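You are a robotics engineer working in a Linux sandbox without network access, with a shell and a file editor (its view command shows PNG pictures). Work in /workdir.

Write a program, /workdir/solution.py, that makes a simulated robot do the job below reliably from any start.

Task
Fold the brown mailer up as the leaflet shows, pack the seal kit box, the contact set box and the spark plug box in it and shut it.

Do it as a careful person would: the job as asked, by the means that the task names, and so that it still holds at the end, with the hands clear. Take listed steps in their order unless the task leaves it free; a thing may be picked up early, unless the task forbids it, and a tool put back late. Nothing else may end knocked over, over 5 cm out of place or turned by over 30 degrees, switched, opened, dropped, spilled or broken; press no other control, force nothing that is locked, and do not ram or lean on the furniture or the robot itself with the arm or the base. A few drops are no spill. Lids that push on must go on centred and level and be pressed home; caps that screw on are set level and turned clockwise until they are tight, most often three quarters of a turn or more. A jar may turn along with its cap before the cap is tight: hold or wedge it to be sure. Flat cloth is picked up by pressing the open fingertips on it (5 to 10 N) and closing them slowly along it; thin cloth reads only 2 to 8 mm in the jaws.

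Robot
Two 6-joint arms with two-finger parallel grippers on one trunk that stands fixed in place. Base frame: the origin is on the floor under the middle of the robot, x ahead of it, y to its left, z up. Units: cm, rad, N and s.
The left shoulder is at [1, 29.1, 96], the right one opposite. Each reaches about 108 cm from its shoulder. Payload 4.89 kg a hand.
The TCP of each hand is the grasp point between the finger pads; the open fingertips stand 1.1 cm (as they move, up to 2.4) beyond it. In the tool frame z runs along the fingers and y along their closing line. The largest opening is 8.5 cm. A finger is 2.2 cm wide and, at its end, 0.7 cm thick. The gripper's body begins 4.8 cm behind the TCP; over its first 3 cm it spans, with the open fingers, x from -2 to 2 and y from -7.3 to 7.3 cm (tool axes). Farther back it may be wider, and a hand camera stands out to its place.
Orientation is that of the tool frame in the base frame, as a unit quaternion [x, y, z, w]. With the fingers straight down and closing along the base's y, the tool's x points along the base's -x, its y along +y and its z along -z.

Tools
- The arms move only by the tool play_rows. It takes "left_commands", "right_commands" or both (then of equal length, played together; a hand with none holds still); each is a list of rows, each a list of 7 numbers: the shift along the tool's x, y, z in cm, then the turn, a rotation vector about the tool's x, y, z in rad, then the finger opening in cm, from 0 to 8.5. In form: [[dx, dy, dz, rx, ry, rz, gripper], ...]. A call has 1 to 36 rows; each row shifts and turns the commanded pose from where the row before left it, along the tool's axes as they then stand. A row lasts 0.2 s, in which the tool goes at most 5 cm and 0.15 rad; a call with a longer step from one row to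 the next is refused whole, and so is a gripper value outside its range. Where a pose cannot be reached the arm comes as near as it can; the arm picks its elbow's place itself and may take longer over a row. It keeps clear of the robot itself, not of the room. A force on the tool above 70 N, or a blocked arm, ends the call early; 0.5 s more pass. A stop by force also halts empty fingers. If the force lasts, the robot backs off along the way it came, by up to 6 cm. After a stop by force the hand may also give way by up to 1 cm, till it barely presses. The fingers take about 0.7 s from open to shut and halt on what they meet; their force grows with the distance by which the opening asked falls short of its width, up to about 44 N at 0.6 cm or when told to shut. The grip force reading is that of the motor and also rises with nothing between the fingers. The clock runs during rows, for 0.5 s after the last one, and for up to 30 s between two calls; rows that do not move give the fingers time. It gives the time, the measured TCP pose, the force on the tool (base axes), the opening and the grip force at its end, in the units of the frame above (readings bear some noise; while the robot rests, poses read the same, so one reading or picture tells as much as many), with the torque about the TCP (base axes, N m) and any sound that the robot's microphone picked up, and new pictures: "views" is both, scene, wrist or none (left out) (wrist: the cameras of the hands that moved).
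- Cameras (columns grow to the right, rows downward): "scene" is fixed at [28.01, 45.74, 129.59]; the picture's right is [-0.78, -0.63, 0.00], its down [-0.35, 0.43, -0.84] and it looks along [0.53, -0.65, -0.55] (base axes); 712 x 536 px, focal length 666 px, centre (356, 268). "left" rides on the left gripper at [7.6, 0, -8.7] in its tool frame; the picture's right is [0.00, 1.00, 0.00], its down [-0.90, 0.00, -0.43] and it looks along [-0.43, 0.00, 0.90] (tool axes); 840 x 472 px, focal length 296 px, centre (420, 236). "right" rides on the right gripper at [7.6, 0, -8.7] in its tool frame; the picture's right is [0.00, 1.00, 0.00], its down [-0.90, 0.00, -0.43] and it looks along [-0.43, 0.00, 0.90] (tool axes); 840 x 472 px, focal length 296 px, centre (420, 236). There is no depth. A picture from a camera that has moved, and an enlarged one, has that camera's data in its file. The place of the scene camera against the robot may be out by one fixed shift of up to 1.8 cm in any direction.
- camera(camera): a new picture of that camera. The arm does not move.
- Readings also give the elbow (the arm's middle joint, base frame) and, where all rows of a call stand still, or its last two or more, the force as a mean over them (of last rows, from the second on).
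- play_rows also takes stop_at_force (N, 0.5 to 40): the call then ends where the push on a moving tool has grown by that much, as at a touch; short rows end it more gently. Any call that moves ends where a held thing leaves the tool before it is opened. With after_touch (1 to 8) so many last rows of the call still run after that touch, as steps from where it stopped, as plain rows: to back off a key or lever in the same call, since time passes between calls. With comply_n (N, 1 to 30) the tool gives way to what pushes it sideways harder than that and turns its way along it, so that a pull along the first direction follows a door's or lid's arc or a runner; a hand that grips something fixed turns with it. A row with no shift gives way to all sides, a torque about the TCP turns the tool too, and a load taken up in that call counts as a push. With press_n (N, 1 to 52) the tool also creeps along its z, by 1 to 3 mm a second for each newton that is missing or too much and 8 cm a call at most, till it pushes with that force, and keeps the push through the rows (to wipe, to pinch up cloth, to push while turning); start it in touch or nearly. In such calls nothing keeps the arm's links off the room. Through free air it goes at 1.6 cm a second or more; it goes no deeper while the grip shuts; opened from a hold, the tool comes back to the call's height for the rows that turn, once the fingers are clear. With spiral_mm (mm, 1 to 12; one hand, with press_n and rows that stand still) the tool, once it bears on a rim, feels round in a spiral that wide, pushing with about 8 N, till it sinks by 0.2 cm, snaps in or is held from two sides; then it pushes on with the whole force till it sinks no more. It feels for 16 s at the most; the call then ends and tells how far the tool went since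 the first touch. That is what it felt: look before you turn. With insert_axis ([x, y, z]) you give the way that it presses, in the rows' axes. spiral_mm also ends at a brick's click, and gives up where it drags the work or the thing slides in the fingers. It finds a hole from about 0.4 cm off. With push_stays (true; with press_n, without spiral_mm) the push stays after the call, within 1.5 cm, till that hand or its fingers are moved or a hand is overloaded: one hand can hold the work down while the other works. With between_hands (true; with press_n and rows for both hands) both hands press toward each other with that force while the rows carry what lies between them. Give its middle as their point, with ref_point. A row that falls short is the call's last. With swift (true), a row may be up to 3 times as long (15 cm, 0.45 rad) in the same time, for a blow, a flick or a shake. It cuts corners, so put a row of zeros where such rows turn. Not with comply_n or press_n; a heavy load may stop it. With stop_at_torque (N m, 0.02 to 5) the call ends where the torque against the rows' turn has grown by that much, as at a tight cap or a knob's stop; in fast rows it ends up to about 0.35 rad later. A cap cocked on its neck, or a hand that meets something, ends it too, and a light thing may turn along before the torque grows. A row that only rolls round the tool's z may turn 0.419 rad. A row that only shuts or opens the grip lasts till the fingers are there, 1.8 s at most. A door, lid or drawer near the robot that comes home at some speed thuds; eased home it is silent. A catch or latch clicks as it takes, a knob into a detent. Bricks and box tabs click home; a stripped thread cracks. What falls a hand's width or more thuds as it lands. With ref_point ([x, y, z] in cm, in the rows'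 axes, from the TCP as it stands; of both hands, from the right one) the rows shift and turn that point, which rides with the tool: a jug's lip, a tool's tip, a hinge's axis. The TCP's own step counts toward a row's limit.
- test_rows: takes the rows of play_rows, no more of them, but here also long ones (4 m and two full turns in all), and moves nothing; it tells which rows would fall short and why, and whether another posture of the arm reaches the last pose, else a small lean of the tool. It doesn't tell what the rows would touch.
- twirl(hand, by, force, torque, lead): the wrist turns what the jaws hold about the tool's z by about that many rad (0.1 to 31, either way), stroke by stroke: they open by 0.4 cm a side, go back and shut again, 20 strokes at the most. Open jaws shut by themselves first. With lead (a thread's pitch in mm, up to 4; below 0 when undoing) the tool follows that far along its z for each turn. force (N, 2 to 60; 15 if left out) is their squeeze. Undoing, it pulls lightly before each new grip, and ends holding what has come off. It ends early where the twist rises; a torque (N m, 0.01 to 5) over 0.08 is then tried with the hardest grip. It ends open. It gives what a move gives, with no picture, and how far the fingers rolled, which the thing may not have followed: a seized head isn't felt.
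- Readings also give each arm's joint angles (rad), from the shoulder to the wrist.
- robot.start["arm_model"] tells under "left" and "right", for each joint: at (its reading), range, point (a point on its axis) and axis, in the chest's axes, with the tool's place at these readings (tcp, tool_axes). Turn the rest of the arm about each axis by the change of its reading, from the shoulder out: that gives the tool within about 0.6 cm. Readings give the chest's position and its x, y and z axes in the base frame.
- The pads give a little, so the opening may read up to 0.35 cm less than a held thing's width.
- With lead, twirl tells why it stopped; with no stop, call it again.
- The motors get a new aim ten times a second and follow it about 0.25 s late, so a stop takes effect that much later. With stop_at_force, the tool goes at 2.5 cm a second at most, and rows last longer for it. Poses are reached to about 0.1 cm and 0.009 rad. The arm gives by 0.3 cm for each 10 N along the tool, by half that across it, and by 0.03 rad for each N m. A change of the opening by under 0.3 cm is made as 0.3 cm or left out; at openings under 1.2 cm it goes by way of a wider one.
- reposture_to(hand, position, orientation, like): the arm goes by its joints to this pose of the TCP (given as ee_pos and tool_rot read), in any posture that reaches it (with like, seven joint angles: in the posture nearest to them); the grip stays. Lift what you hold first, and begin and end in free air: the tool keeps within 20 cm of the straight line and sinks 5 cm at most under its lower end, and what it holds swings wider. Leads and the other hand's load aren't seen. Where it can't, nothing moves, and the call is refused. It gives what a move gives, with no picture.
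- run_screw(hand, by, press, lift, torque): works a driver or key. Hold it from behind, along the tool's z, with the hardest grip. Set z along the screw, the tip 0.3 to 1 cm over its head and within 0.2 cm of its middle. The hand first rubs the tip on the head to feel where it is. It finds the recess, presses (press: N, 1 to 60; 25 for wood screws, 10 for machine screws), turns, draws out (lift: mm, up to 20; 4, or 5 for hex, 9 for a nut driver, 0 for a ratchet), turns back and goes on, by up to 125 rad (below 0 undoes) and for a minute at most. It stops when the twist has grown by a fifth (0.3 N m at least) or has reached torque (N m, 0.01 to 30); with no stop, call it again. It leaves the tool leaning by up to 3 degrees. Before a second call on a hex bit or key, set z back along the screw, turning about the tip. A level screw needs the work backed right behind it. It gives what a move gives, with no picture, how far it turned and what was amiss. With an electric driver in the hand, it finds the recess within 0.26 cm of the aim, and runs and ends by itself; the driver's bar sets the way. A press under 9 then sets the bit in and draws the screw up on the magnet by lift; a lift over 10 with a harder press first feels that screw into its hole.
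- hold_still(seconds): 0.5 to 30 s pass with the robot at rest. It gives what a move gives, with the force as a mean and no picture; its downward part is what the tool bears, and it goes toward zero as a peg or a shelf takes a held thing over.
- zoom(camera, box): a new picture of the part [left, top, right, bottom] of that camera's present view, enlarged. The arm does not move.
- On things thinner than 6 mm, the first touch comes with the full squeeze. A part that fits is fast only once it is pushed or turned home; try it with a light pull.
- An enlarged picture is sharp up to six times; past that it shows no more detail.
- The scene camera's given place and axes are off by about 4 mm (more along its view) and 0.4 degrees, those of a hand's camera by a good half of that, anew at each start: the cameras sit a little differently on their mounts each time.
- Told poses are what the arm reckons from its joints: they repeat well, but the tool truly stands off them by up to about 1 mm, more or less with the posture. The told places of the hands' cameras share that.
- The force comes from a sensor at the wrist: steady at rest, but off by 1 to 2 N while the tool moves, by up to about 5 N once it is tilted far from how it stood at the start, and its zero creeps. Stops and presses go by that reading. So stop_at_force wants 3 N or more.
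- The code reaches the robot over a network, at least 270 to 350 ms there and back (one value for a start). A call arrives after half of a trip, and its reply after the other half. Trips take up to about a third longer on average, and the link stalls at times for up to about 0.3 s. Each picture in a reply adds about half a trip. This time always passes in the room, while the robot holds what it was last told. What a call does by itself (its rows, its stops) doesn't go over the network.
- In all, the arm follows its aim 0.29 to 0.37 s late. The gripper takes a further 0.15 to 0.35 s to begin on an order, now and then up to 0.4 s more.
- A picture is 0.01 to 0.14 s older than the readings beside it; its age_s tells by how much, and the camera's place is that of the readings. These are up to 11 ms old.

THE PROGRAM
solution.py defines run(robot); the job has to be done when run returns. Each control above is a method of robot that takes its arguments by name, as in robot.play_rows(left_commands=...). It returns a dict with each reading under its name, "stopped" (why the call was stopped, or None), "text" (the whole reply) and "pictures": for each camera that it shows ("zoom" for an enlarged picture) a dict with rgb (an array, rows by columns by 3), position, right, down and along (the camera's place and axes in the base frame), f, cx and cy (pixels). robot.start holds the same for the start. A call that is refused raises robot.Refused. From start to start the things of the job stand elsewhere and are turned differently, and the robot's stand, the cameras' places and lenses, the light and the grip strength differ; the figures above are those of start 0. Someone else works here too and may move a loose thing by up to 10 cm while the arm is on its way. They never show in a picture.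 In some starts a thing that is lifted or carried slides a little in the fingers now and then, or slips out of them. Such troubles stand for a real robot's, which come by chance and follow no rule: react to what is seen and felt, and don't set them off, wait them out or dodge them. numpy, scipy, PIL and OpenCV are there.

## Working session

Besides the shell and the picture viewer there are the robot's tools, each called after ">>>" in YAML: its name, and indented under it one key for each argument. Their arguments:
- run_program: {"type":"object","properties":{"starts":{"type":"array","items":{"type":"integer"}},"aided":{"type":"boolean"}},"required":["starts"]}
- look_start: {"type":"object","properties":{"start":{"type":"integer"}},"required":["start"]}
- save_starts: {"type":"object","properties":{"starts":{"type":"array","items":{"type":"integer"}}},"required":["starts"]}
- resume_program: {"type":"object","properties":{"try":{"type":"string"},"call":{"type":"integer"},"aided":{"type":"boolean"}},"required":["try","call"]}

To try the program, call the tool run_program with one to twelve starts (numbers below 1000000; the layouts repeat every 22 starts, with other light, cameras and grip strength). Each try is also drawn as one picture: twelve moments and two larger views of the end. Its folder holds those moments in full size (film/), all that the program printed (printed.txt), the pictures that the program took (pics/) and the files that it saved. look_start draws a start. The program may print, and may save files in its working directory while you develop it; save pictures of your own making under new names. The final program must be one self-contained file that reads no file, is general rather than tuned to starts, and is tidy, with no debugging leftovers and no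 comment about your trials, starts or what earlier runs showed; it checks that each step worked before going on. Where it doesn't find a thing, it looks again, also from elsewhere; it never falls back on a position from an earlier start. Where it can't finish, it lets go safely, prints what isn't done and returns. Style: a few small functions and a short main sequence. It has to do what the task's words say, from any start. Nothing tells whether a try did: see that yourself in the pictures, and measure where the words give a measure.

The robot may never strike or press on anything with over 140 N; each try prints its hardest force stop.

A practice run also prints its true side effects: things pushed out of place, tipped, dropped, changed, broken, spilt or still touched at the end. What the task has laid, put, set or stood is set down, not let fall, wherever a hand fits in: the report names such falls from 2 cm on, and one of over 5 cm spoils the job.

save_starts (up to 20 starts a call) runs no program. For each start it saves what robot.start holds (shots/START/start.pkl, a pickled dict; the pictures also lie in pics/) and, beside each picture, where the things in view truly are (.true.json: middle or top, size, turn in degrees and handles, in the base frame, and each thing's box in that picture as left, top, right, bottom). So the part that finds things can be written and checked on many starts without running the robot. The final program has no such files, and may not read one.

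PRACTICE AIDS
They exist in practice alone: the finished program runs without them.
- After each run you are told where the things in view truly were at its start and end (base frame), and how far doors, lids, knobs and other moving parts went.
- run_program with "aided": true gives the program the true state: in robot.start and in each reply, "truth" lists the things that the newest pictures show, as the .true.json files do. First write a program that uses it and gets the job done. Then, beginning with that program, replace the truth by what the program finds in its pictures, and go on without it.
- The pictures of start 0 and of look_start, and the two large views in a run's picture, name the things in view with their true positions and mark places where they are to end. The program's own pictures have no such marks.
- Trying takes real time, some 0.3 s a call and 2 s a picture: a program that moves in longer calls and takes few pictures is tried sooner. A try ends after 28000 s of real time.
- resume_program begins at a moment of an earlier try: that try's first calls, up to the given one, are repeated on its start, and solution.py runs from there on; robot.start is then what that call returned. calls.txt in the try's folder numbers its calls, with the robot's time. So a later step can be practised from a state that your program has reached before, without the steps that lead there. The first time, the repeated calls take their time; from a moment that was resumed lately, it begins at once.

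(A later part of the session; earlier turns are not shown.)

```bash
cd /workdir/dev/f; cat a_model.py d_fold.py
```

```text
"""Fold the mailer blank up, pack the three small boxes in it and shut it.

Lengths are in cm and angles in degrees. Most moves are given in the mailer's frame: its origin is on the table
under the middle of the mailer's base, u runs toward the lid, v to the left and z up. Folded card springs back, so
every crease is folded well past the angle at which it is to stay.
"""
import re
from collections import namedtuple
from contextlib import suppress
from itertools import product

import cv2
import numpy as np
from scipy.spatial.transform import Rotation

HANDS = {"left": 1, "right": -1}
TABLE = 74.0        # height of the table top, as a first guess: the hands feel for it
BOARD = 0.3         # thickness of the card


class Trouble(Exception):
    """A step has gone wrong and has to be looked at again."""


# ---------------------------------------------------------------- geometry

def vec(*numbers):
    return np.array(numbers, float)


def sin(angle):
    return np.sin(np.radians(angle))


def cos(angle):
    return np.cos(np.radians(angle))


def wrap(angle, period=360):
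    return (angle + period / 2) % period - period / 2


def blend(x, xs, *columns):
    """Each column of values, interpolated at x."""
    return [float(np.interp(x, xs, column)) for column in columns]


def turn(axis, angle):
    return cv2.Rodrigues(vec(*axis) * np.radians(angle))[0]


def yawed(angle):
    return turn((0, 0, 1), angle)


def to_room(frame, points):
    """Points on the table, given in a frame (x, y, yaw), in the robot's base frame."""
    return np.asarray(points, float) @ yawed(frame[2])[:2, :2].T + frame[:2]


def to_frame(frame, points):
    return (np.asarray(points, float) - frame[:2]) @ yawed(frame[2])[:2, :2]


def panels():
    """The blank's panels: name -> (parent, point on the crease, way out from the crease, outline when flat)."""
    def both(half):
        return half + [(u, -v) for u, v in reversed(half)]

    table = {"base": (None, None, None, both([(-5.65, 9.82), (5.65, 9.82)])),
             "front": ("base", (-5.65, 0), (-1, 0), both([(-11.4, 9.5), (-5.65, 9.5)])),
             "back": ("base", (5.65, 0), (1, 0), both([(5.65, 9.5), (11.4, 9.5)])),
             "lid": ("back", (11.4, 0), (1, 0), both([(11.4, 8.7), (22.4, 8.7)])),
             "tuck": ("lid", (22.4, 0), (1, 0), both([(22.4, 8.3), (25.6, 8.3), (26.9, 7.8), (27.6, 6.4)]))}
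    ear = [(5.9, 9.5), (5.9, 14.75), (9.7, 14.75), (11.1, 12.2), (11.1, 9.5)]
    wing = [(11.6, 8.7), (12.6, 10.9), (14.8, 12.75), (16.6, 13.62), (20, 13.62), (21.8, 8.7)]
    for side, end in ((1, ""), (-1, "_r")):
        for name, parent, outline in (("front_ear", "front", [(-u, v) for u, v in ear]),
                                      ("back_ear", "back", ear),
                                      ("wing", "lid", wing),
                                      ("outer", "base", [(-5.8, 9.82), (5.8, 9.82), (5.8, 15.65), (-5.8, 15.65)]),
                                      ("top", "outer" + end, [(-5.6, 15.65), (5.6, 15.65), (5.6, 16.3), (-5.6, 16.3)]),
                                      ("inner", "top" + end, [(-5.4, 16.3), (5.4, 16.3), (5.1, 22.05), (-5.1, 22.05)])):
            table[name + end] = (parent, (0, side * outline[0][1]), (0, side), [(u, side * v) for u, v in outline])
    return table


PANELS = panels()


def panel_pose(name, folds):
    """Rotation and shift that take a panel's middle plane from the flat blank to its place at these fold angles."""
    parent, crease, out, _ = PANELS[name]
    if parent is None:
        return np.eye(3), vec(0, 0, BOARD / 2)
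    rot, shift = panel_pose(parent, folds)
    fold, crease = turn((out[1], -out[0], 0), folds.get(name, 0)), vec(*crease, 0)
    return rot @ fold, shift + rot @ (crease - fold @ crease)


def outside(name, u, v, **folds):
    """The place of a point on a panel's outer face, and the panel's axes (the third one points inward)."""
    rot, shift = panel_pose(name, folds)
    return rot @ vec(u, v, -BOARD / 2) + shift, rot


def sided(name, side):
    return name if side > 0 else name + "_r"


# ---------------------------------------------------------------- waypoints

Way = namedtuple("Way", "tcp rot grip rows")
TIP = np.array([(x, y * half, z) for x in (-1.07, 1.07) for y in (-1, 1) for half, z in ((0.42, 0), (0.7, -0.4))])
FLANK = (-1.07, 0, 0)       # the edge of the shut fingertips on the side away from the camera


def tool(lean_u=0, lean_v=0, spin=0):
    """Fingers down, the hand leaning toward +u and +v. At spin 0 the jaws shut along v, the camera on the -u side."""
    return turn((-lean_v, lean_u, 0), 1) @ yawed(spin) @ np.diag([-1.0, 1, -1])


def finger_length(grip):
    """How far the fingertips stand beyond the TCP at this opening."""
    return float(np.interp(grip, [0, 2, 4.5, 6.5, 8.5], [2.36, 2.39, 2.16, 1.75, 1.08]))


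def at(point, rot, grip=0, rows=1, spot=(0, 0, 0)):
    """The middle of the fingertips, or a spot given from there in the tool's axes, at this point."""
    return Way(vec(*point) - rot @ (vec(*spot) + vec(0, 0, finger_length(grip))), rot, grip, rows)


def against(point, normal, rot, gap=0, rows=1):
    """The shut fingertips just touching the plane that has this point and normal."""
    return at(point + normal * (gap - (TIP @ rot.T @ normal).min()), rot, rows=rows)


def onto(u, v, z, rot, rows=1):
    """The lowest corner of the shut fingertips at this height."""
    return against(vec(u, v, z), vec(0, 0, 1), rot, rows=rows)


def touch(name, u, v, rot, gap=0, rows=1, **folds):
    """The shut fingertips on the outer face of a panel."""
    point, axes = outside(name, u, v, **folds)
    return against(point, -axes[:, 2], rot, gap, rows)


def press(u, v, rot, depth=1.2, height=BOARD):
    """Come down on the card and hold it: the arm gives, so that 1.2 cm too deep is about 20 N."""
    return [onto(u, v, height + 0.8, rot), onto(u, v, height, rot, 2), onto(u - 0.12 * depth, v, height - depth, rot, 2)]


def raised(way, height, grip=None, u=0, v=0):
    return way._replace(tcp=way.tcp + vec(u, v, height), grip=way.grip if grip is None else grip)


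def mirrored(ways):
    flip = np.diag([1.0, -1, 1])
    return [way._replace(tcp=flip @ way.tcp, rot=flip @ way.rot @ flip) for way in ways]


# ---------------------------------------------------------------- folding

HOLDER = tool(0, -22, 90)
HOLD = (0, -3.3)
OVER_HOLD = at((0, -4, 10), HOLDER)
ASIDE = at((-8, 24, 16), tool())


def lift_edge(arms, flank, hinge, length, angle, side=1):
    """Get a fingertip under a flap that lies flat; flank(out, z, lean) is the fingertips' edge, out from the middle.

    The flap is first prised up by friction on its edge and let go, which leaves it bent off the table. Then the
    finger comes in lower than the edge and leans back, so that the edge slides up on it.
    """
    edge, radius = hinge + length, length - 0.38
    arc = [flank(hinge + radius * cos(a), radius * sin(a)) for a in np.linspace(0, angle, 7)[1:]]
    arms.move([flank(edge + 1, 8), flank(edge + 1, 1), flank(edge + 1, -0.12)._replace(rows=4)], side=side)
    arms.move([flank(hinge + radius, -0.12)], side=side, step=0.25)
    arms.move(arc, side=side, step=0.45)
    arms.move([flank(edge + 1.5, radius * sin(angle)), flank(edge + 1.5, 1), flank(edge + 1, 0.1)], side=side, step=1.5)
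    arms.move([flank(edge - 0.3, 0.1), flank(edge - 0.65, 0.5, 12), flank(edge - 1.1, 1.1, 28), flank(edge - 1.75, 1.7, 41)],
              side=side, step=0.5, swing=0.08)


def start_walls(job):
    """Break the creases of the back and the front wall, so that both stand up a little and can be got at.

    With the back wall held down, the front edge is lifted till the base stands upright. When the base is pressed down
    again, the front wall comes to rest on the waiting finger.
    """
    arms, v = job.arms, 2
    holder, presser, pusher, bender = tool(18, -25, 90), tool(10, -30), tool(-40), tool(-42, 15)

    def flank(out, z, lean=0):
        return at((-out, v, z), tool(-lean), spot=FLANK)

    def under(angle, rows=1):
        normal = vec(-sin(angle), 0, -cos(angle))
        return against(vec(5.65 - 15.8 * cos(angle), v, BOARD / 2 + 15.8 * sin(angle)), normal, pusher, BOARD / 2, rows)

    def base(angle):
        return onto(5.65 - 4.15 * cos(angle), 1, 4.15 * sin(angle) + BOARD, presser)

    def front(angle, radius=4.8):
        return touch("front", -5.65 - radius, 3, bender, front=angle)

    job.approach([flank(12.4, 8)], [at((8, -12, 16), tool(9, -15, 45)), onto(10.1, v, 5, holder)])
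    arms.move(aide=press(10.1, v, holder, 1.5))
    lift_edge(arms, flank, -5.65, 17.05, 26)
    arms.move([under(a) for a in (14, 26, 38, 50, 62, 74, 84, 90)] + [under(90, 2)], step=2)
    arms.move([under(70), under(50), under(30), onto(-10, 3, 0.4, tool(-42, 12))], step=3)
    arms.move(aide=[onto(10.1, v, 2, holder), onto(8, 1, 7, tool(18, -28, 45)), onto(4.5, 1, 6, presser), base(55)], step=2)
    arms.move(aide=[base(40), base(25), base(10), onto(1.35, 1, -1.2, presser, 4)], step=0.6)
    arms.move([front(30, 5.3), front(45, 5.1), front(60, 4.9), front(75), front(85)], step=0.7)
    arms.move([front(65), front(38, 5.3), at((-14, 8, 8), bender), ASIDE], step=3)
    arms.move(aide=[onto(1.5, 1, 1.5, presser, 2), onto(0.5, -3, 12, presser)])


def fold_back_wall(job):
    """Raise the lid by its wing, slide down it to the back wall and fold that nearly flat on the base."""
    arms = job.arms
    holder, lifter, upper, lower = tool(-36, -24, 10), tool(0, 35, -158), tool(14, 18, -158), tool(8, 20, -158)

    def wing(angle, behind=0):
        return at(vec(5.65 + 15.1 * cos(angle) + behind, 11.3, 15.1 * sin(angle)) + lifter[:, 2] * 2.6, lifter, spot=FLANK)

    def back(angle, radius=4.5, v=1.5, rot=lower):
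        return touch("back", 5.65 + radius, v, rot, back=angle)

    job.approach([at((10, 24, 22), tool(0, 20, -120)), at((22.5, 19, 17), lifter)], [onto(-2.4, -4.5, 9, holder)])
    arms.move([wing(18, 1.2)], press(-2.4, -3.5, holder, 1.5))
    arms.move([wing(a) for a in (22, 30, 40, 50, 60, 72, 85)]
              + [back(98, 12.5, 9.3, lifter), back(108, 11.5, 7.5, tool(8, 30, -158)), back(112, 9, 4, upper),
                 back(113, rot=upper), back(121, rot=upper)], step=1.2)
    arms.move([back(a) for a in (135, 150, 160, 172)] + [back(172)._replace(rows=3)], step=0.45)
    arms.move([back(150), back(130, rot=upper), at((7, 1.5, 4.8), upper), at((13, 6, 4), tool(8, 35, -158))], step=1.5)
    arms.move([at((15, 18, 6), tool(8, 35, -158)), at((12, 28, 14), tool(0, 10, -100)), ASIDE])
    arms.move(aide=[onto(-2.4, -3.5, 1.5, holder, 2), onto(-3.5, -6, 12, holder)])


def fold_front_wall(job):
    """Fold the front wall nearly flat on the base."""
    arms, holder, v = job.arms, tool(-8, -30), 3

    def hand(angle):
        return tool(*blend(angle, [50, 122, 165], [-42, -30, -22], [18, 24, 24]))

    def front(angle, rows=1):
        return touch("front", -10.25, v, hand(angle), rows=rows, front=angle)

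    job.approach([at((-14, v + 3, 8), hand(0))], [onto(1.5, -3.5, 10, holder)])
    arms.move([at((-12.8, v, 1.8), hand(0)), front(38)], press(2.6, -1.5, holder, 1.6))
    arms.move([front(a) for a in range(60, 151, 15)], step=0.7)
    arms.move([front(160), front(172), front(172, 3)], step=0.5)
    arms.move([front(a) for a in (150, 130, 110, 90, 70)] + [at((-13, 8, 10), hand(70))], step=2)
    arms.move([ASIDE], [onto(2.6, -1.5, 1.5, holder, 2), onto(0.5, -4, 12, holder)])


def fold_ears(job, side):
    """Fold the back ear and the front ear of one side in against their walls."""
    arms, stages = job.arms, [-30, 30, 90, 135, 175]
    leans = {"back": ([0, -5, -15, -22, -22], [48, 45, 35, 22, 15], [-10, 0, 0, 0, 0]),
             "front": ([-15, -10, 0, 8, 12], [10, 20, 30, 22, 15])}

    def hand(wall, angle):
        return tool(*blend(angle, stages, *leans[wall]))

    def ear(wall, angle, radius=3.7, height=2.2, gap=0):
        give, = blend(angle, [-35, 20, 90, 160], [0, 5, 0, -12])
        u = (5.65 + height) * (1 if wall == "back" else -1)
        return touch(wall + "_ear", u, 9.5 + radius, hand(wall, angle), gap, **{wall: 85 + give, wall + "_ear": angle})

    sweep = range(-10, 171, 15)
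    job.approach([at((4, 26, 12), hand("back", 0))], [OVER_HOLD], side)
    arms.move([at((12, 20, 4), hand("back", 0)), ear("back", -52, 4.7, 1.6, 0.3)], press(*HOLD, HOLDER), side)
    arms.move([ear("back", -30, 4.4, 1.8)] + [ear("back", a) for a in sweep], side=side, step=1.2)
    arms.move([ear("back", 150), at((1, 4.5, 3), hand("back", 170)), at((0, 5, 9), hand("back", 170)),
               at((-10, 12, 9), hand("front", -50)), ear("front", -55, 4.2, gap=0.3)], side=side, step=2.5)
    arms.move([ear("front", -30, 4.2)] + [ear("front", a) for a in sweep], side=side, step=1.2)
    arms.move([ear("front", 150), at((-1, 4.5, 3), hand("front", 170)), at((-1, 5, 10), hand("front", 170))],
              side=side, step=3)
    arms.move([ASIDE], [onto(*HOLD, 1.5, HOLDER, 2), OVER_HOLD], side)


def straighten_walls(arms, side):
    """Nudge the front and the back wall upright, so that the ears lie where the side wall rolls over them."""
    fore, hind = tool(-15, 10), tool(5, 65)

    def front(angle, rows=1):
        return touch("front", -10.2, 6, fore, rows=rows, front=angle)

    def wing(angle, v=11.9, rows=1):
        return touch("wing", 16.5, v, hind, rows=rows, back=angle, lid=-16)

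    arms.move([at((-12, 12, 8), fore), front(55), front(75), front(94), front(94, 2), front(70), at((-11, 14, 9), fore),
               at((5, 22, 10), tool(0, 45)), wing(50, 17), wing(50), wing(65), wing(80), wing(99), wing(99, rows=2),
               wing(80), wing(80, 17), at((5, 23, 10), tool(0, 30, -45))], side=side, step=3)


def raise_side(arms, side):
    """Push a flat side flap up against the ears and bend its inner wall over them."""
    def flank(out, z, lean=0):
        return at((0, out, z), tool(0, lean, -90), spot=FLANK)

    def under(angle, radius, lean=42):
        return flank(9.82 + radius * cos(angle), radius * sin(angle), lean)

    def inner(outer, bend, rot, radius):
        return touch("inner", 0, 16.3 + radius, rot, outer=outer, top=max(bend - 14, bend / 2), inner=min(14, bend / 2))

    lift_edge(arms, flank, 16, 5.95, 45, side)
    arms.move([under(13, 9.8), under(22, 8.5), under(36, 8.3), under(50, 8.3, 38)], side=side, step=1)
    arms.move([inner(65, 15, tool(0, 30, -80), 2.2), inner(88, 15, tool(0, 25, -55), 2),
               inner(90, 40, tool(0, 15, -25), 1.8), inner(90, 65, tool(0, 5), 1.8), inner(90, 85, tool(), 2)],
              side=side, step=1.2)
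    arms.move([at((0, 8, 9), tool()), at((0, 9, 14), tool())], side=side, step=2)


def roll_side(job, side):
    """Roll a side wall's inner wall down over the ears, pinch the two together and press the tabs into their slots.

    The pinch brings the tabs over the slots; they drop in when it is let go while the other hand bears on the ridge.
    """
    arms, hand, seater = job.arms, "left" if side > 0 else "right", tool(-1, -27, 31)
    height, clicks = 3.3, arms.clicks

    def jaws(v, z, grip, lean_u=0, lean_v=0, rows=2):
        """The tip of the outer finger at v and z."""
        return at((-0.5, v, z), tool(lean_u, lean_v), grip, rows, (0, grip / 2, 0))

    job.approach([at((-8, 20, 14), tool())], [OVER_HOLD], side)
    arms.move(aide=press(*HOLD, HOLDER), side=side)
    if job.folds[sided("outer", side)] < 20:
        if job.folds[sided("outer", -side)] < 45:
            straighten_walls(arms, side)
        raise_side(arms, side)
    arms.move([jaws(22, 14, 4.1, 0, 25), jaws(22, 4.3, 4.1, 0, 40)], side=side)
    arms.move([jaws(10.2, 4.3, 4.1, 0, 40), jaws(10.3, 4.2, 4.1, 0, 20), jaws(10.4, 3.8, 4.1)], side=side, step=1, swing=0.08)
    arms.move([jaws(10.4, 3.1, 3.6), jaws(11.3, 3.1, 3.6, rows=3), jaws(11.3, 3.3, 3.6, -38)], side=side)
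    if arms.width(hand) > 3.85:      # the inner fingertip has curled in on the wall
        arms.move([jaws(11.3, 3.4, 5.4, -38, rows=4)], side=side)
        arms.move([jaws(11.3, 3.3, 3.6, -38, rows=4)], side=side)
    arms.move([jaws(10.85, 3.3, 2.7, -38), jaws(10.4, 3.3, 1.8, -38)], side=side)
    arms.move([jaws(9.5, height, 0, -38)], side=side)
    if arms.width(hand) > 1.02:      # the tabs have caught on the floor
        height += 0.7
        arms.move([jaws(9.5, height, 0, -38, rows=4)], side=side)
    job.expect(0.7 < arms.width(hand) < 1.2, "the side wall is not between the jaws")
    arms.move(aide=[onto(*HOLD, 1.5, HOLDER, 2), at((1, -2, 9), tool(0, -25, 45)), onto(3.1, 6, 8.5, seater)]
              + press(3.1, 9.4, seater, 1.9, 6.1), side=side)
    release = jaws(10.8, height, 2.6, -38, rows=3)
    arms.move([release], side=side)
    arms.move([raised(release, 6.5, u=-5)], side=side, step=2)
    arms.move([ASIDE], [onto(3.1, 9.4, 7.5, seater, 2), onto(2, 0, 11, seater)], side)
    job.tabs[side] += arms.clicks - clicks
```

```bash
cd /workdir/dev/f; cat e_pack.py; cat ../mkf.sh; cat ../ov.py; ls /workdir; ls /workdir/tries 2>/dev/null | tail -30
```

```text
# ---------------------------------------------------------------- the small boxes

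SHOULDER = {"left": vec(6, 42), "right": vec(6, -42)}
REACH = 88.5        # how far from the shoulder an upright hand works with ease
SQUEEZE = 0.25      # how far the jaws are told to shut past a carton's width
FOREARM = 26.6      # from the wrist to the fingertips
MIDDLE = 0.4        # the boxes' place along u, a little back from where the tuck comes in


def distance(hand, point):
    return float(np.linalg.norm(point[:2] - SHOULDER[hand]))


def nearest_hand(point):
    return min(HANDS, key=lambda hand: distance(hand, point))


def grip_plan(box, hand):
    """How to take a box: its width across the jaws, the hand's heading and its leans along and across the box."""
    out = box.pose[:2] - SHOULDER[hand]
    bearing = np.degrees(np.arctan2(out[1], out[0]))
    need = np.degrees(np.arcsin(np.clip((distance(hand, box.pose) - REACH) / FOREARM, 0, 1)))
    plans = []
    for width, yaw in ((box.size[1], box.pose[2]), (box.size[0], box.pose[2] + 90)):
        skew = wrap(yaw - bearing, 180)
        across = np.clip(need * sin(skew), -7, 7)
        along = (need - across * sin(skew)) / max(cos(skew), 0.2)
        if width < 6.5:
            plans.append((max(along, 30), width, bearing + skew, min(along, 36), across))
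    return min(plans)[1:]


def in_tray(job, box):
    return job.tabs[-1] > 0 and np.all(np.abs(to_frame(job.arms.frame, box.pose[:2])) < (6, 9.5))


def hemmed_in(job, box):
    """Whether a box lies in the folded mailer, or so near it that the open jaws have no room."""
    return job.tabs[-1] > 0 and np.all(np.abs(to_frame(job.arms.frame, box.pose[:2]) - (3, 0)) < (11, 16.5))


def grasp(box, hand):
    """The frame in which a box is gripped, the opening on the way there, the hold on it and one that keeps it level."""
    width, heading, along, across = grip_plan(box, hand)
    hold, level = (at((0, 0, 0.55 + 1.07 * sin(along)), tool(-along, lean), width - SQUEEZE, 2) for lean in (across, 0))
    return vec(*box.pose[:2], heading), min(width + 2.4, 8.5), hold, level


def pick(job, name):
    """Look at a box from close by, grip it and lift it off. Returns the hand, its hold and the box."""
    arms, box = job.arms, job.find(name)
    hand = nearest_hand(box.pose)
    frame, opening, hold, level = grasp(box, hand)
    for _ in range(4):
        # High up, on its way over the lid, the arm reaches less far.
        short = to_frame(frame, SHOULDER[hand]) * np.clip((distance(hand, frame) + 3) / REACH - 1, 0, 0.06)
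        high = raised(hold, np.clip(arms.here(hand).tcp[2] - 5, 9, 22), opening, *short)
        arms.play({hand: [high, raised(hold, 9, opening)]}, frame)
        box, hover = find_box([job.view(hand)], BOXES[name], job.edge), frame
        del job.boxes[name]
        job.expect(box, f"the {name} is not where it was")
        job.boxes[name] = box
        job.expect(not hemmed_in(job, box), f"the jaws have no room round the {name}")
        frame, opening, hold, level = grasp(box, hand)
        if np.all(np.abs(frame - hover) < (1.5, 1.5, 15)):
            break
    arms.play({hand: [raised(hold, 3.5, opening)._replace(rows=4)]}, frame)
    job.expect(not arms.play({hand: [raised(hold, 0, opening)]}, frame, stop_at_force=8), f"a finger met the {name}")
    arms.play({hand: [hold]}, frame)
    if not arms.holds(hand):        # it may have rolled onto a side that is a little narrower
        hold, level = (way._replace(grip=way.grip - 0.3) for way in (hold, level))
        arms.play({hand: [hold]}, frame)
    job.expect(arms.holds(hand), f"the {name} is not between the jaws")
    arms.carrier = hand
    arms.play({hand: [raised(hold, 3.5)]}, frame, step=2)
    return hand, level, box


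def set_down(job, hand, hold, frame, play):
    """Lower a held box till it stands, and open the jaws by so much."""
    arms = job.arms
    arms.play({hand: [raised(hold, 1.6)._replace(rows=3)]}, frame, step=3)
    job.expect(arms.holds(hand), "the box has slipped from the jaws")
    arms.play({hand: [raised(hold, -0.3)]}, frame, step=0.3, stop_at_force=4)
    arms.carrier, here = None, arms.here(hand)._replace(grip=min(hold.grip + SQUEEZE + play, 8.5), rows=2)
    arms.play({hand: [here]}, ROOM)
    arms.play({hand: [raised(here, 3.2)._replace(rows=3)]}, ROOM)


def outline(box, margin=0.0):
    """Points round a box's foot, in the room."""
    half = np.array(box.size[:2]) / 2 + margin
    points = np.array([(a * half[0], b * half[1]) for a in (-1, 0, 1) for b in (-1, 0, 1)])
    return to_room(box.pose, points)


def in_the_way(points, start, goal):
    """Whether any of these points is where the blank passes from start to goal, or where the hands work there."""
    u, v = to_frame(goal, points).T
    from_lid = np.hypot(u - 8, np.maximum(np.abs(v) - 13.3, 0))
    if np.any((np.abs(u) < 5) & (np.abs(v) < 41) | (u < 14) & (np.abs(v) < 25) | (from_lid < 11)):
        return True
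    for frame in route(start, goal):
        u, v = to_frame(frame, points).T
        if np.any((np.abs(u) < 7.5) & (np.abs(v) < 24) | (u > -14) & (u < 29.5) & (np.abs(v) < np.where(u < 11, 19, 15))):
            return True
    return False


def free_spot(job, name, hand, goal):
    """The nearest place in easy reach where a box is out of the way and the open hand has room round it."""
    box, others = job.boxes[name], [b.pose[:2] for other, b in job.boxes.items() if other != name]
    spots = [vec(x, y, 0) for x in np.arange(job.edge + 8, 93, 1.5) for y in np.arange(-46, 46.1, 1.5)]
    ring = np.c_[cos(np.arange(12) * 30), sin(np.arange(12) * 30)]
    for spot in sorted(spots, key=lambda spot: np.linalg.norm(spot[:2] - box.pose[:2])):
        if (distance(hand, spot) < REACH - 2 and nearest_hand(spot) == hand
                and all(np.linalg.norm(spot[:2] - other) > 10 for other in others)
                and not in_the_way(to_room(spot, ring * (max(box.size) / 2 + 1.5)), job.arms.frame, goal)
                and job.bare(to_room(spot, np.r_[ring * 3, ring * 6.5]))):
            return spot
    raise Trouble(f"no free place for the {name}")


def put_aside(job, name, goal):
    """Set a box down where it is in easy reach and out of the way."""
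    box = job.find(name)
    spot = free_spot(job, name, nearest_hand(box.pose), goal)
    hand, hold, box = pick(job, name)
    job.arms.play({hand: [raised(hold, 3.5)]}, spot, step=3)
    set_down(job, hand, hold, spot, 1.6)
    job.boxes[name] = box._replace(pose=spot)


def too_far(box):
    return distance(nearest_hand(box.pose), box.pose) > REACH + 2.5


def carry_in(job, hand, hold, box):
    """Carry a box over the side wall to above its place: round the lid's wings, and low for as long as it can be."""
    arms, (u, v) = job.arms, to_frame(job.arms.frame, box.pose[:2]) - hold.tcp[:2]
    lane = np.copysign(23, v + hold.tcp[1]) - hold.tcp[1]
    stops = [(u, v), (u, lane if u > 0 and abs(v) < abs(lane) else v), (min(u, 12), lane), (0, lane), (0, lane * 0.7)]
    arms.play({hand: [raised(hold, 3.2, u=u, v=v) for u, v in stops] + [raised(hold, 7, v=lane * 0.7)]}, step=3)
    for _ in range(3):
        idle = mirrored([VIEW]) if hand == "left" else [VIEW]
        arms.play({other: [raised(hold, 7)] if other == hand else idle for other in HANDS}, step=3)
        if job.in_place():
            return
        job.expect(job.see([job.view(other) for other in HANDS]), "the mailer can't be made out")


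def stowed(job, name, box):
    """Whether a box leaves room for the tuck, the wings and, beside it, the fingers that bring the last box."""
    u, v = to_frame(job.arms.frame, outline(box)).T
    final = BOXES[name].final
    return in_tray(job, box) and u.min() > -5.1 and np.abs(v).max() < 8.5 and (abs(final) < 1 or np.min(v * np.sign(final)) > 2.1)


def look_in(job, hand, names, v=0):
    """Look into the mailer from close above, and note which of these boxes are stowed."""
    job.arms.play({hand: [at((-1, v, 15), tool(), 6)]})
    views = {other: job.view(other) for other in HANDS}
    job.see(views.values())
    for name in names:
        job.packed.discard(name)
        job.boxes[name] = find_box([views[hand]], BOXES[name], job.edge) or job.boxes[name]
        if stowed(job, name, job.boxes[name]):
            job.packed.add(name)


def put_in(job, name):
    """Set a box down in the mailer, where the hand has room, and push it over to its place."""
    arms, (_, _, put, final) = job.arms, BOXES[name]
    if too_far(job.find(name)):
        put_aside(job, name, arms.frame)
        job.look()
    hand, hold, box = pick(job, name)
    hold = raised(hold, BOARD, u=MIDDLE, v=put)
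    carry_in(job, hand, hold, box)
    set_down(job, hand, hold, arms.frame, 0.6)
    if final != put:
        push, half = np.sign(final - put), hold.grip / 2
        first, last = put - push * (half + 1.7), final - push * (half + 0.9)
        arms.play({hand: [at((MIDDLE, v, z), tool(), rows=rows)
                          for v, z, rows in ((first, 4, 6), (first, 0.9, 3), (last, 0.9, 6), (last - push, 1.5, 2))]})
    arms.play({hand: [at((0, put / 2, 10), tool(), arms.aim[hand].grip)]})
    look_in(job, hand, job.packed | {name})


def drag_home(job, hand, name):
    """Feel for the top of a box that lies askew in the mailer and, bearing on it lightly, draw it to its place."""
    arms, goal = job.arms, vec(MIDDLE, BOXES[name].final)
    start = np.clip(to_frame(arms.frame, job.boxes[name].pose[:2]), (-3.5, -7.4), (3.5, 7.4))
    rot, step = tool(0, -start[1]), max(0.2, np.linalg.norm(goal - start) / 33)
    arms.play({hand: [onto(*start, 9, rot, 5)]})
    job.expect(arms.play({hand: [onto(*start, 1.2, rot)]}, step=0.25, stop_at_force=3), f"the {name} is not where it was")
    height = arms.here(hand).tcp[2] - onto(*start, 0, rot).tcp[2]
    arms.play({hand: [onto(*start, height, rot, 2), onto(*goal, height, rot)]}, step=step, press_n=5)
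    arms.play({hand: [raised(arms.here(hand), 8)._replace(rows=4)]}, ROOM)
    look_in(job, hand, job.packed | {name})


def push_clear(job, hand, name):
    """Get a fingertip in between the mailer's side and a box, easing the mailer off if need be, and push the box away."""
    u, v = to_frame(job.arms.frame, outline(job.boxes[name])).T
    gap = np.abs(v).min() - 1.4
    stops = ((16, 10), (16, 3.6), (gap - 0.5, 3.6), (gap, 3.4), (gap, 0.7), (gap + 7.5, 0.7), (gap + 6.5, 8))
    job.arms.move([at((u.mean(), *stop), tool(0, 25), rows=3) for stop in stops], side=HANDS[hand], step=1.2)
    del job.boxes[name]


def pack_next(job):
    name = next(name for name in BOXES if name not in job.packed)
    if not hemmed_in(job, job.find(name)):
        return put_in(job, name)
    v = to_frame(job.arms.frame, job.boxes[name].pose[:2])[1]
    hand = "left" if v > 0 else "right"
    look_in(job, hand, [name], 0.8 * v)
    if name not in job.packed:
        (drag_home if in_tray(job, job.boxes[name]) else push_clear)(job, hand, name)


# ---------------------------------------------------------------- laying the blank out

PIVOT = vec(4, 0)       # the point about which the blank sweeps the smallest circle
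BACK_NOOK, FRONT_NOOK, TUCK_NOOK = (5.8, 14.75), (-5.8, 14.75), (22.4, 8.3)


def route(start, goal, count=12):
    """The blank's poses on its way: first it is shifted, then it is turned."""
    first, last = to_room(start, PIVOT), to_room(goal, PIVOT)
    stations = [(first + (last - first) * part, start[2]) for part in np.linspace(0, 1, 5)]
    stations += [(last, yaw) for yaw in np.linspace(start[2], goal[2], count + 1)[1:]]
    return [vec(*(pivot - to_room(vec(0, 0, yaw), PIVOT)), yaw) for pivot, yaw in stations]


def work_place(job):
    """Where the blank is to lie: square to the robot, where both arms can lean their hands all round it."""
    x = max(62, job.edge + 8.4)
    if 10.2 < x - job.edge < 14:       # keep the lifting finger off the table's very edge
        x = job.edge + (10.2 if x - job.edge < 12 else 14)

    def bother(goal):
        crowd = sum(in_the_way(outline(box), job.arms.frame, goal) for box in map(job.find, BOXES))
        return crowd, abs(goal[1] - job.arms.frame[1])

    return min((vec(x, y, 0) for y in (-4, -2, 0, 2, 4)), key=bother)


def nook_plan(job, goal):
    """Two opposite inner corners of the outline by which the fingertips can take the blank toward the goal."""
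    start, plans = job.arms.frame, []
    for limit in (60, 40, 25):
        yaw = start[2] - np.clip(wrap(start[2]), -limit, limit)
        frames = route(start, vec(*(to_room(goal, PIVOT) - to_room(vec(0, 0, yaw), PIVOT)), yaw), 6)
        for corner in (BACK_NOOK, TUCK_NOOK):
            for side in (1, -1):
                nooks = [vec(*corner) * (1, side), vec(*FRONT_NOOK) * (1, -side)]
                nooks.sort(key=lambda nook: -to_room(start, nook)[1])
                left, right = (np.array([to_room(frame, nook) for frame in frames]) for nook in nooks)
                reach = max(distance(hand, p) for hand, path in zip(HANDS, (left, right)) for p in path)
                slack = min((left - right)[:, 1].min() - 14, REACH + 1 - reach,
                            min(left[:, 0].min(), right[:, 0].min()) - job.edge - 2.5)
                plans.append((slack > 0, limit if slack > 0 else 0, corner == BACK_NOOK and slack > 0, slack, nooks, frames))
    return max(plans, key=lambda plan: plan[:4])[4:]


def slide_blank(job, goal):
    """Stand a fingertip in each of two inner corners of the blank and slide it over the table."""
    arms = job.arms
    nooks, frames = nook_plan(job, goal)
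    # The fingertips' narrow sides are square and their backs are bevelled; a bevel that turns the card rides up on it.
    square_to_u = (frames[-1][2] - frames[0][2]) * nooks[0].prod() >= 0
    spin, half = (0, vec(1.07, 0.62)) if square_to_u else (90, vec(0.62, 1.07))
    spin -= 180 * np.round((spin + (frames[0][2] + frames[-1][2]) / 2) / 180)

    def pin(nook, frame, play=0.12, z=-0.03, rows=1):
        spot = to_room(frame, nook + np.sign(nook) * (half + play))
        return at((*spot, z), tool(0, 0, frame[2] + spin), rows=rows)

    def pins(*stations):
        return {hand: [pin(nook, *station) for station in stations] for hand, nook in zip(HANDS, nooks)}

    arms.play(pins((frames[0], 1.3, 12), (frames[0], 1.3, 5)), ROOM)
    job.expect(job.in_place(), "the mailer has been moved")
    arms.play(pins((frames[0], 1.3, 0.8), (frames[0], 1.3, -0.03, 3), (frames[0], 0.12, -0.03, 4)), ROOM)
    arms.play(pins(*[(frame,) for frame in frames[1:]]), ROOM, step=1.2, swing=0.06)
    arms.play(pins((frames[-1], 0.7, 0.05, 2), (frames[-1], 0.9, 10)), ROOM)
    arms.frame = frames[-1]


def feel_table(job):
    """Touch the blank with each hand, to learn the table's height as that hand reckons it."""
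    arms, middle = job.arms, to_room(job.arms.frame, PIVOT - (3, 0))
    frame = vec(*middle, 0)
    arms.both([at((0, 13, 10), tool())], frame=frame)
    for hand, side in HANDS.items():
        arms.play({hand: [at((0, 6 * side, 2.5), tool())]}, frame)
        job.expect(arms.play({hand: [at((0, 6 * side, -3), tool())]}, frame, step=0.25, stop_at_force=4), "no table under the hand")
        arms.table[hand] = arms.reading(hand)[0][2] - finger_length(0) - BOARD
        arms.play({hand: [at((0, 6 * side, 3), tool(), rows=2), at((0, 13 * side, 10), tool())]}, frame)
    job.felt = True


#!/bin/sh
cd /workdir/dev/f; cat a_model.py b_arms.py c_vision.py d_fold.py e_pack.py f_lid.py g_main.py "$@" > /workdir/solution.py
"""ov.py RUN:N ... -> /tmp/m.png picture | classes, with the job's state after that look (or truth with T=1)"""
import sys; sys.path.insert(0,'/workdir/dev')
from vl import *
exec(open('/workdir/dev/f/a_model.py').read()); exec(open('/workdir/dev/f/c_vision.py').read())
def view(P): J=P['job']; h=P['hand']; return View(h,P,J['casts'][h],J['mounts'][h],P['table'][h])
if __name__=='__main__':
    ims=[]
    for a in sys.argv[1:]:
        run,n=a.split(':'); n=int(n); P=pic(run,n); V=view(P); B=card_blot(V,P['job']['edge'])
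        N=pic(run,[k for k in pics(run) if k>n+1][0]); fr,folds=N['frame'],dict(N['folds'])
        if 'T' in os.environ: folds.update(truth(run,n if P['hand']=='left' else n-1)[1])
        x,y=B.corner; h,w=B.known.shape; sub=P['rgb'][y:y+h,x:x+w,::-1]; k=min(1.6,400/h,520/w); c=np.zeros((400,520,3),np.uint8); o=cv2.resize(sub,None,fx=k,fy=k); c[:o.shape[0],:o.shape[1]]=o[:400,:520]
        ims+=[c,overlay(P,mailer_solids(fr,folds),B,1.6,(400,520))]; print(a,P['job']['edge'],np.round(P['job']['casts'][P['hand']],2),B.corner)
    grid(ims,2)
dev
pics
runs
shots
solution.py
start0
```

```bash
cd /workdir/dev/f; cat z_state.py z_res.py z_log.py ../mkres.py; ls /workdir/runs | tail -30
```

```text
STATE = pickle.loads(b'\x80\x04\x95R\x05\x00\x00\x00\x00\x00\x00}\x94(\x8c\x05frame\x94\x8c\x16numpy._core.multiarray\x94\x8c\x0c_reconstruct\x94\x93\x94\x8c\x05numpy\x94\x8c\x07ndarray\x94\x93\x94K\x00\x85\x94C\x01b\x94\x87\x94R\x94(K\x01K\x03\x85\x94h\x05\x8c\x05dtype\x94\x93\x94\x8c\x02f8\x94\x89\x88\x87\x94R\x94(K\x03\x8c\x01<\x94NNNJ\xff\xff\xff\xffJ\xff\xff\xff\xffK\x00t\x94b\x89C\x18\xfa\x7ff[u\xdeN@\x86\xf24B\\\xa6\x11@\x80\xaa\xf9l2\x17\xf6\xbf\x94t\x94b\x8c\x05folds\x94}\x94(\x8c\x04base\x94G\x00\x00\x00\x00\x00\x00\x00\x00\x8c\x05front\x94h\x02\x8c\x06scalar\x94\x93\x94h\x0e\x8c\x02f8\x94\x89\x88\x87\x94R\x94(K\x03h\x12NNNJ\xff\xff\xff\xffJ\xff\xff\xff\xffK\x00t\x94bC\x08*.V\xf6\xe9ZV@\x94\x86\x94R\x94\x8c\x04back\x94h\x1bh\x1eC\x08\x8f+\x18%\xbfKV@\x94\x86\x94R\x94\x8c\x03lid\x94h\x1bh\x1eC\x08\xe2\x1dc\x1f8A2\xc0\x94\x86\x94R\x94\x8c\x04tuck\x94G\x00\x00\x00\x00\x00\x00\x00\x00\x8c\tfront_ear\x94h\x1bh\x1eC\x08\xd4bU-\x1e\x8aV@\x94\x86\x94R\x94\x8c\x08back_ear\x94h\x1bh\x1eC\x08L\x93TJ\x82\xfbV@\x94\x86\x94R\x94\x8c\x04wing\x94G\x00\x00\x00\x00\x00\x00\x00\x00\x8c\x05outer\x94h\x1bh\x1eC\x08\xde\xb7g\xa3\x07\\V@\x94\x86\x94R\x94\x8c\x03top\x94h\x1bh\x1eC\x08`\xeb\x9as\xac\xbcV@\x94\x86\x94R\x94\x8c\x05inner\x94h\x1bh\x1eC\x08\x00\x00\x00\x00\x00\x80V@\x94\x86\x94R\x94\x8c\x0bfront_ear_r\x94h\x1bh\x1eC\x08\x90-#0\xf1}V@\x94\x86\x94R\x94\x8c\nback_ear_r\x94h\x1bh\x1eC\x08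)P\x11\x88\xda-V@\x94\x86\x94R\x94\x8c\x06wing_r\x94G\x00\x00\x00\x00\x00\x00\x00\x00\x8c\x07outer_r\x94G\x00\x00\x00\x00\x00\x00\x00\x00\x8c\x05top_r\x94G\x00\x00\x00\x00\x00\x00\x00\x00\x8c\x07inner_r\x94G\x00\x00\x00\x00\x00\x00\x00\x00u\x8c\x05table\x94}\x94(\x8c\x04left\x94h\x1bh\x1eC\x08\xb9\x1e\x85\xebQ\x88R@\x94\x86\x94R\x94\x8c\x05right\x94h\x1bh\x1eC\x08\x00\x00\x00\x00\x00\x80R@\x94\x86\x94R\x94u\x8c\x03job\x94}\x94(\x8c\x05casts\x94}\x94(hOh\x1bh\x0e\x8c\x02f4\x94\x89\x88\x87\x94R\x94(K\x03h\x12NNNJ\xff\xff\xff\xffJ\xff\xff\xff\xffK\x00t\x94bC\x04\x00?\xa5\xbd\x94\x86\x94R\x94h\x1bh]C\x04\x00t\x8d\xbb\x94\x86\x94R\x94\x86\x94hSh\x1bh]C\x04\xf0\xa8?\xbe\x94\x86\x94R\x94h\x1bh]C\x04\x00\xf8f<\x94\x86\x94R\x94\x86\x94u\x8c\x06mounts\x94}\x94(hOh\x04h\x07K\x00\x85\x94h\t\x87\x94R\x94(K\x01K\x06\x85\x94h\x11\x89C0\xe7B\xbd\xa9\x10T\xd4?=\xe3!\xd7f\xb2\xc9\xbf"\xd5\x11\x0c\x01-\xe1\xbf\x83\x16\xd8(\x14\x15\xc5?\xcc\xe1\xc2\xd6\xa8h\xd7?\xd0h\x1b\x8a6\xec\xbd\xbf\x94t\x94bhSh\x04h\x07K\x00\x85\x94h\t\x87\x94R\x94(K\x01K\x06\x85\x94h\x11\x89C0:U\x13\xad\x8cDb?$i}\xd7\xf2:\xbd\xbf\xf9N\xa7$vz\xb2?\xed\x07\x8f\xe8\xc3`\xd3?r\xa2\xd4\xff^m\xd0?\xf8&\xa55E"\xd2\xbf\x94t\x94bu\x8c\x04edge\x94G@G\x99\x99\x99\x99\x99\x91\x8c\x05boxes\x94}\x94(\x8c\x0espark plug box\x94h\x04h\x07K\x00\x85\x94h\t\x87\x94R\x94(K\x01K\x03\x85\x94h\x11\x89C\x18\x08\x87\x91\xdf,-R@yQJ\x17\x89\xddB@%u\xa8\x84R\xa4^@\x94t\x94bG@!\x99\x99\x99\x99\x99\x9aG@\x03333333G@\x01\x99\x99\x99\x99\x99\x9a\x87\x94\x86\x94\x8c\x0cseal kit box\x94h\x04h\x07K\x00\x85\x94h\t\x87\x94R\x94(K\x01K\x03\x85\x94h\x11\x89C\x18\xc8\xcc\xcc\xcc\xcc\xecQ@\x00\x00\x00\x00\x00\x00A\xc0\x00\x00\x00\x00\x00\x00\x00\x00\x94t\x94bG@\x18\x00\x00\x00\x00\x00\x00G@\x12\x00\x00\x00\x00\x00\x00G?\xfc\xcc\xcc\xcc\xcc\xcc\xcd\x87\x94\x86\x94\x8c\x0fcontact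 set box\x94h\x04h\x07K\x00\x85\x94h\t\x87\x94R\x94(K\x01K\x03\x85\x94h\x11\x89C\x18\xc8\xcc\xcc\xcc\xcc,T@\x00\x00\x00\x00\x00\x00<\xc0\x00\x00\x00\x00\x00\x00\x00\x00\x94t\x94bG@\x17333333G@\x10\x00\x00\x00\x00\x00\x00G?\xfc\xcc\xcc\xcc\xcc\xcc\xcd\x87\x94\x86\x94u\x8c\x06packed\x94\x8f\x94\x8c\x04tabs\x94}\x94(K\x01K\x02J\xff\xff\xff\xffK\x00uuu.')
def resumed(robot):
    job = Job.__new__(Job); job.robot, job.arms = robot, Arms(robot); robot.job = job
    vars(job).update(casts={h: (-.33, 0) for h in HANDS}, mounts={h: np.zeros(6) for h in HANDS}, backdrops={}, edge=56.8, clear=set(map(tuple, TOP.tolist())), boxes={}, packed=set(), felt=True, tabs={1: 0, -1: 0})
    vars(job).update(STATE['job']); job.boxes = {n: Box(*b) for n, b in job.boxes.items()}
    job.folds, job.arms.frame, job.arms.table = STATE['folds'], STATE['frame'], STATE['table']
    return job
SHOTS = []
def snap(job, tag='', names=None, spot=(0, 0, 3), half=60):
    r = job.robot; r.fresh = set()
    if not hasattr(snap, 'cam'): snap.cam = r.r.camera(camera='scene')['pictures']['scene']
    C = snap.cam; d = vec(*to_room(job.arms.frame, spot[:2]), 74 + spot[2]) - C['position']
    x, y = (C[c] + C['f'] * (d @ C[k]) / (d @ C['along']) for c, k in (('cx', 'right'), ('cy', 'down')))
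    P = r.zoom(camera='scene', box=[int(v) for v in (x - half, y - half, x + half, y + half)])['pictures']['zoom']; f, folds = r.state()
    log('  ', tag, f, ' '.join('%s=%.0f' % (k, a) for k, a in folds.items() if k in [TN.get(n) for n in r.fresh] and (not names or k in names)))
    SHOTS.append(cv2.putText(cv2.resize(P['rgb'][..., ::-1].copy(), (320, 320)), str(tag), (5, 25), 0, .8, (0, 255, 255), 2))
    S = SHOTS + [SHOTS[0] * 0] * (-len(SHOTS) % 5)
    cv2.imwrite('snaps.png', np.vstack([np.hstack(S[i:i + 5]) for i in range(0, len(S), 5)]))
def snapping(job, first=0, **k):
    play, count = job.arms.play, [0]
    def spy(*a, **kw):
        out = play(*a, **kw); count[0] += 1
        if count[0] > first: snap(job, count[0], **k)
        return out
    job.arms.play = spy


def _run(robot):
    job = resumed(robot); arms = job.arms; side = -1; hand = 'right'
    def jaws(v, z, grip, lean_u=0, lean_v=0, rows=2):
        return at((-0.5, v, z), tool(lean_u, lean_v), grip, rows, (0, grip / 2, 0))
    ims = []
    def shot(tag):
        r = robot.r.camera(camera='right'); ims.append(cv2.putText(r['pictures']['right']['rgb'][100:, 220:620, ::-1].copy(), tag, (5, 25), 0, .8, (0, 255, 255), 2))
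        log([(t['name'][13:], t.get('now')) for t in r['truth'] if 'right' in t['name'] and 'wall' in t['name']]); cv2.imwrite('snaps.png', np.hstack(ims))
    arms.move([jaws(11.3, 3.8, 5.4, -38, rows=4)], side=side); shot('open')
    arms.move([jaws(11.3, 3.3, 3.6, -38, rows=4)], side=side); shot('shut')
    arms.move([jaws(10.85, 3.3, 2.7, -38), jaws(10.4, 3.3, 1.8, -38)], side=side); shot('1.8')
    arms.move([jaws(9.5, 3.3, 0, -38)], side=side)
    if arms.width(hand) > 1.02: arms.move([jaws(9.5, 4, 0, -38, rows=4)], side=side)
    shot('pinch')


# ======== dev: logging
import pickle, sys, time, traceback
LOG = open('log.txt', 'w')
def log(*a):
    print(*[str(np.round(x, 2).tolist()).replace(' ', '') if isinstance(x, np.ndarray) else (round(x, 2) if isinstance(x, float) else x) for x in a], file=LOG, flush=True)
TN = {'front wall': 'front', 'back wall': 'back', 'lid': 'lid', 'tuck flap': 'tuck'}
for _a, _b in (('left', ''), ('right', '_r')):
    for _k, _v in {'front ear': 'front_ear', 'back ear': 'back_ear', 'lid wing': 'wing', 'outer wall': 'outer', 'wall top': 'top', 'inner wall': 'inner'}.items(): TN[_a + ' ' + _k] = _v + _b
def where():
    f = sys._getframe(2)
    while f and f.f_code.co_name in ('play', 'move', 'both', 'approach', 'picture', 'in_place', '<dictcomp>', '<listcomp>', '<genexpr>', 'camera', 'play_rows', 'park', 'look', 'find', 'send', 'follow', 'view', 'see', 'spy'): last = f; f = f.f_back
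    return f'{f.f_code.co_name}:{f.f_lineno - f.f_code.co_firstlineno}' if f else '?'
class Spy:
    def __init__(s, robot):
        s.r = robot; s.start = robot.start; s.Refused = robot.Refused; s.n = 0; s.job = None; s.truth = {}; s.fresh = set(); s.take(robot.start); s.fake = type(robot).__name__ == 'Fake'
    def take(s, r):
        for t in r.get('truth', []): k = t['name'].replace('brown mailer ', ''); s.truth[k] = t; s.fresh.add(k)
    def play_rows(s, **k):
        w = where()
        if s.fake: s.r.tag = w; s.r.job = s.job
        r = s.r.play_rows(**k); s.n += 1; a = s.job.arms; out = []; Y = yawed(a.frame[2])
        for h in HANDS:
            out.append(h[0].upper()); g = r[h + '_gripper_width']
            if h + '_commands' in k:
                p = vec(*r[h + '_ee_pos']) + Rotation.from_quat(r[h + '_tool_rot']).as_matrix()[:, 2] * finger_length(g)
                out.append((Y.T @ (p - vec(*a.frame[:2], 74))).round(1))
            out.append('F' + str((Y.T @ vec(*r[h + '_wrist_force'])).round().astype(int).tolist()).replace(' ', ''))
            if g > .1: out.append('g%.2f/%.0f' % (g, r[h + '_gripper_force']))
        extra = [l[:150] for l in r['text'].split('\n') if 'heard' in l or 'short' in l]
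        log(s.n, w, 't%.0f' % r['t'], *out, (r['stopped'] or '')[:110], *extra)
        return r
    def camera(s, **k):
        w = where(); r = s.r.camera(**k); s.n += 1; s.take(r)
        if not s.fake:
            a = s.job.arms; c = k['camera']
            P = dict(r['pictures'][c]); P['png'] = cv2.imencode('.png', P.pop('rgb'))[1]
            P.update(where=w, n=s.n, hand=c, truth={t['name'].replace('brown mailer ', ''): t for t in r.get('truth', [])}, frame=a.frame.copy(), folds=dict(s.job.folds), table=dict(a.table),
                     job={k: (v if k != 'boxes' else {n: tuple(b) for n, b in v.items()}) for k, v in vars(s.job).items() if k in ('casts', 'mounts', 'edge', 'boxes', 'packed', 'tabs')},
                     tool=(r.get(c + '_ee_pos') or a.reply.get(c + '_ee_pos'), r.get(c + '_tool_rot') or a.reply.get(c + '_tool_rot')))
            pickle.dump(P, open('p%03d.pkl' % s.n, 'wb'))
        return r
    def zoom(s, **k):
        r = s.r.zoom(**k); s.n += 1; s.take(r)
        if not s.fake: pickle.dump({t['name'].replace('brown mailer ', ''): t for t in r.get('truth', [])}, open('t%03d.pkl' % s.n, 'wb'))
        return r
    def __getattr__(s, k): return getattr(s.r, k)
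    def state(s):
        m = s.truth.get('brown mailer')
        return (vec(*m['centre'][:2], wrap(m['yaw'] + 90)) if m else None), {TN[k]: t['now'] for k, t in s.truth.items() if 'now' in t}
def brief(f): return ' '.join('%s=%.0f' % (k.replace('_ear', 'E').replace('_r', 'R'), a) for k, a in f.items() if abs(a) > 1.5)
_init = Job.__init__
def _init2(self, robot): _init(self, robot); robot.job = self
Job.__init__ = _init2
_see = Job.see
def _see2(self, views, expected=None):
    t0 = time.time(); ok = _see(self, views, expected); r = self.robot; f, folds = r.state()
    amiss = mismatch(self.blots(views), mailer_solids(self.arms.frame, self.folds))
    log('    SEE', ok, self.arms.frame, 'amiss %.4f' % amiss, brief(self.folds), '(%.0fs)' % (time.time() - t0))
    if f is not None:
        fresh = [TN.get(n) for n in r.fresh]
        log('    err', wrap(self.arms.frame - f), ' '.join('%s:%.0f(true)' % (k, a) for k, a in folds.items() if k in fresh and abs(a - self.folds[k]) > 6))
    r.fresh = set()
    return ok
Job.see = _see2
_find_box = find_box
def find_box(views, kind, edge):
    b = _find_box(views, kind, edge); name = [n for n, k in BOXES.items() if k is kind][0]; t = SPY.truth.get(name)
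    if len(views) == 1 or b is not None and t and np.hypot(*(b.pose[:2] - t['centre'][:2])) > 1.5:
        log('    BOX', name, None if b is None else b.pose, '' if b is None or b.size == kind.size else 'SIDE', 'true', t and vec(*t['centre'], t['yaw']))
    return b
_in_place = Job.in_place
def _in_place2(self):
    ok = _in_place(self); f = self.robot.state()[0]
    if not ok or f is not None and np.abs(wrap(self.arms.frame - f))[:2].max() > .5: log('    IN_PLACE', ok, self.arms.frame, f)
    return ok
Job.in_place = _in_place2
_park = Job.park
def _park2(self, frame): _park(self, frame); self.robot.fresh = set()
Job.park = _park2
_survey = Job.survey
def _survey2(self): _survey(self); log('    EDGE', self.edge, {n: b.pose.round(1).tolist() for n, b in self.boxes.items()})
Job.survey = _survey2
_print = print
def print(*a, **k):
    if 'file' not in k: log('PRINT', *a)
    _print(*a, **k)
_run = run
def run(robot):
    global SPY
    SPY = Spy(robot)
    try: _run(SPY)
    except Exception: log(traceback.format_exc()); raise
_lid_is_down = lid_is_down
def lid_is_down(job):
    ok = _lid_is_down(job); log('    LID', ok, float(job.folds['lid'])); return ok
"""mkres.py RUN CALL -> f/z_state.py : the job's state at the first picture after this call"""
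import sys,glob,pickle,numpy as np
run,call=sys.argv[1],int(sys.argv[2])
fs=sorted(glob.glob(f'/workdir/runs/{run}/p[0-9]*.pkl'))
P=pickle.load(open([f for f in fs if int(f[-7:-4])>call][0],'rb'))
S=dict(frame=P['frame'],folds=P['folds'],table=P['table'],job=P.get('job',{}))
open('/workdir/dev/f/z_state.py','w').write('''

STATE = pickle.loads(%r)
def resumed(robot):
    job = Job.__new__(Job); job.robot, job.arms = robot, Arms(robot); robot.job = job
    vars(job).update(casts={h: (-.33, 0) for h in HANDS}, mounts={h: np.zeros(6) for h in HANDS}, backdrops={}, edge=56.8, clear=set(map(tuple, TOP.tolist())), boxes={}, packed=set(), felt=True, tabs={1: 0, -1: 0})
    vars(job).update(STATE['job']); job.boxes = {n: Box(*b) for n, b in job.boxes.items()}
    job.folds, job.arms.frame, job.arms.table = STATE['folds'], STATE['frame'], STATE['table']
    return job
SHOTS = []
def snap(job, tag='', names=None, spot=(0, 0, 3), half=60):
    r = job.robot; r.fresh = set()
    if not hasattr(snap, 'cam'): snap.cam = r.r.camera(camera='scene')['pictures']['scene']
    C = snap.cam; d = vec(*to_room(job.arms.frame, spot[:2]), 74 + spot[2]) - C['position']
    x, y = (C[c] + C['f'] * (d @ C[k]) / (d @ C['along']) for c, k in (('cx', 'right'), ('cy', 'down')))
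    P = r.zoom(camera='scene', box=[int(v) for v in (x - half, y - half, x + half, y + half)])['pictures']['zoom']; f, folds = r.state()
    log('  ', tag, f, ' '.join('%%s=%%.0f' %% (k, a) for k, a in folds.items() if k in [TN.get(n) for n in r.fresh] and (not names or k in names)))
    SHOTS.append(cv2.putText(cv2.resize(P['rgb'][..., ::-1].copy(), (320, 320)), str(tag), (5, 25), 0, .8, (0, 255, 255), 2))
    S = SHOTS + [SHOTS[0] * 0] * (-len(SHOTS) %% 5)
    cv2.imwrite('snaps.png', np.vstack([np.hstack(S[i:i + 5]) for i in range(0, len(S), 5)]))
def snapping(job, first=0, **k):
    play, count = job.arms.play, [0]
    def spy(*a, **kw):
        out = play(*a, **kw); count[0] += 1
        if count[0] > first: snap(job, count[0], **k)
        return out
    job.arms.play = spy
''' % pickle.dumps(S))
print(P['where'],P['n'],S['frame'],S['table'])
040_start128
040_start129
040_start130
040_start131
041_start127
042_start127
043_start127
044_start222
044_start224
044_start227
044_start230
044_start235
044_start241
045_start310
045_start312
045_start313
045_start316
045_start319
045_start322
045_start325
045_start328
045_start329
046_start312
046_start313
046_start315
046_start318
046_start319
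046_start322
046_start326
046_start329
```

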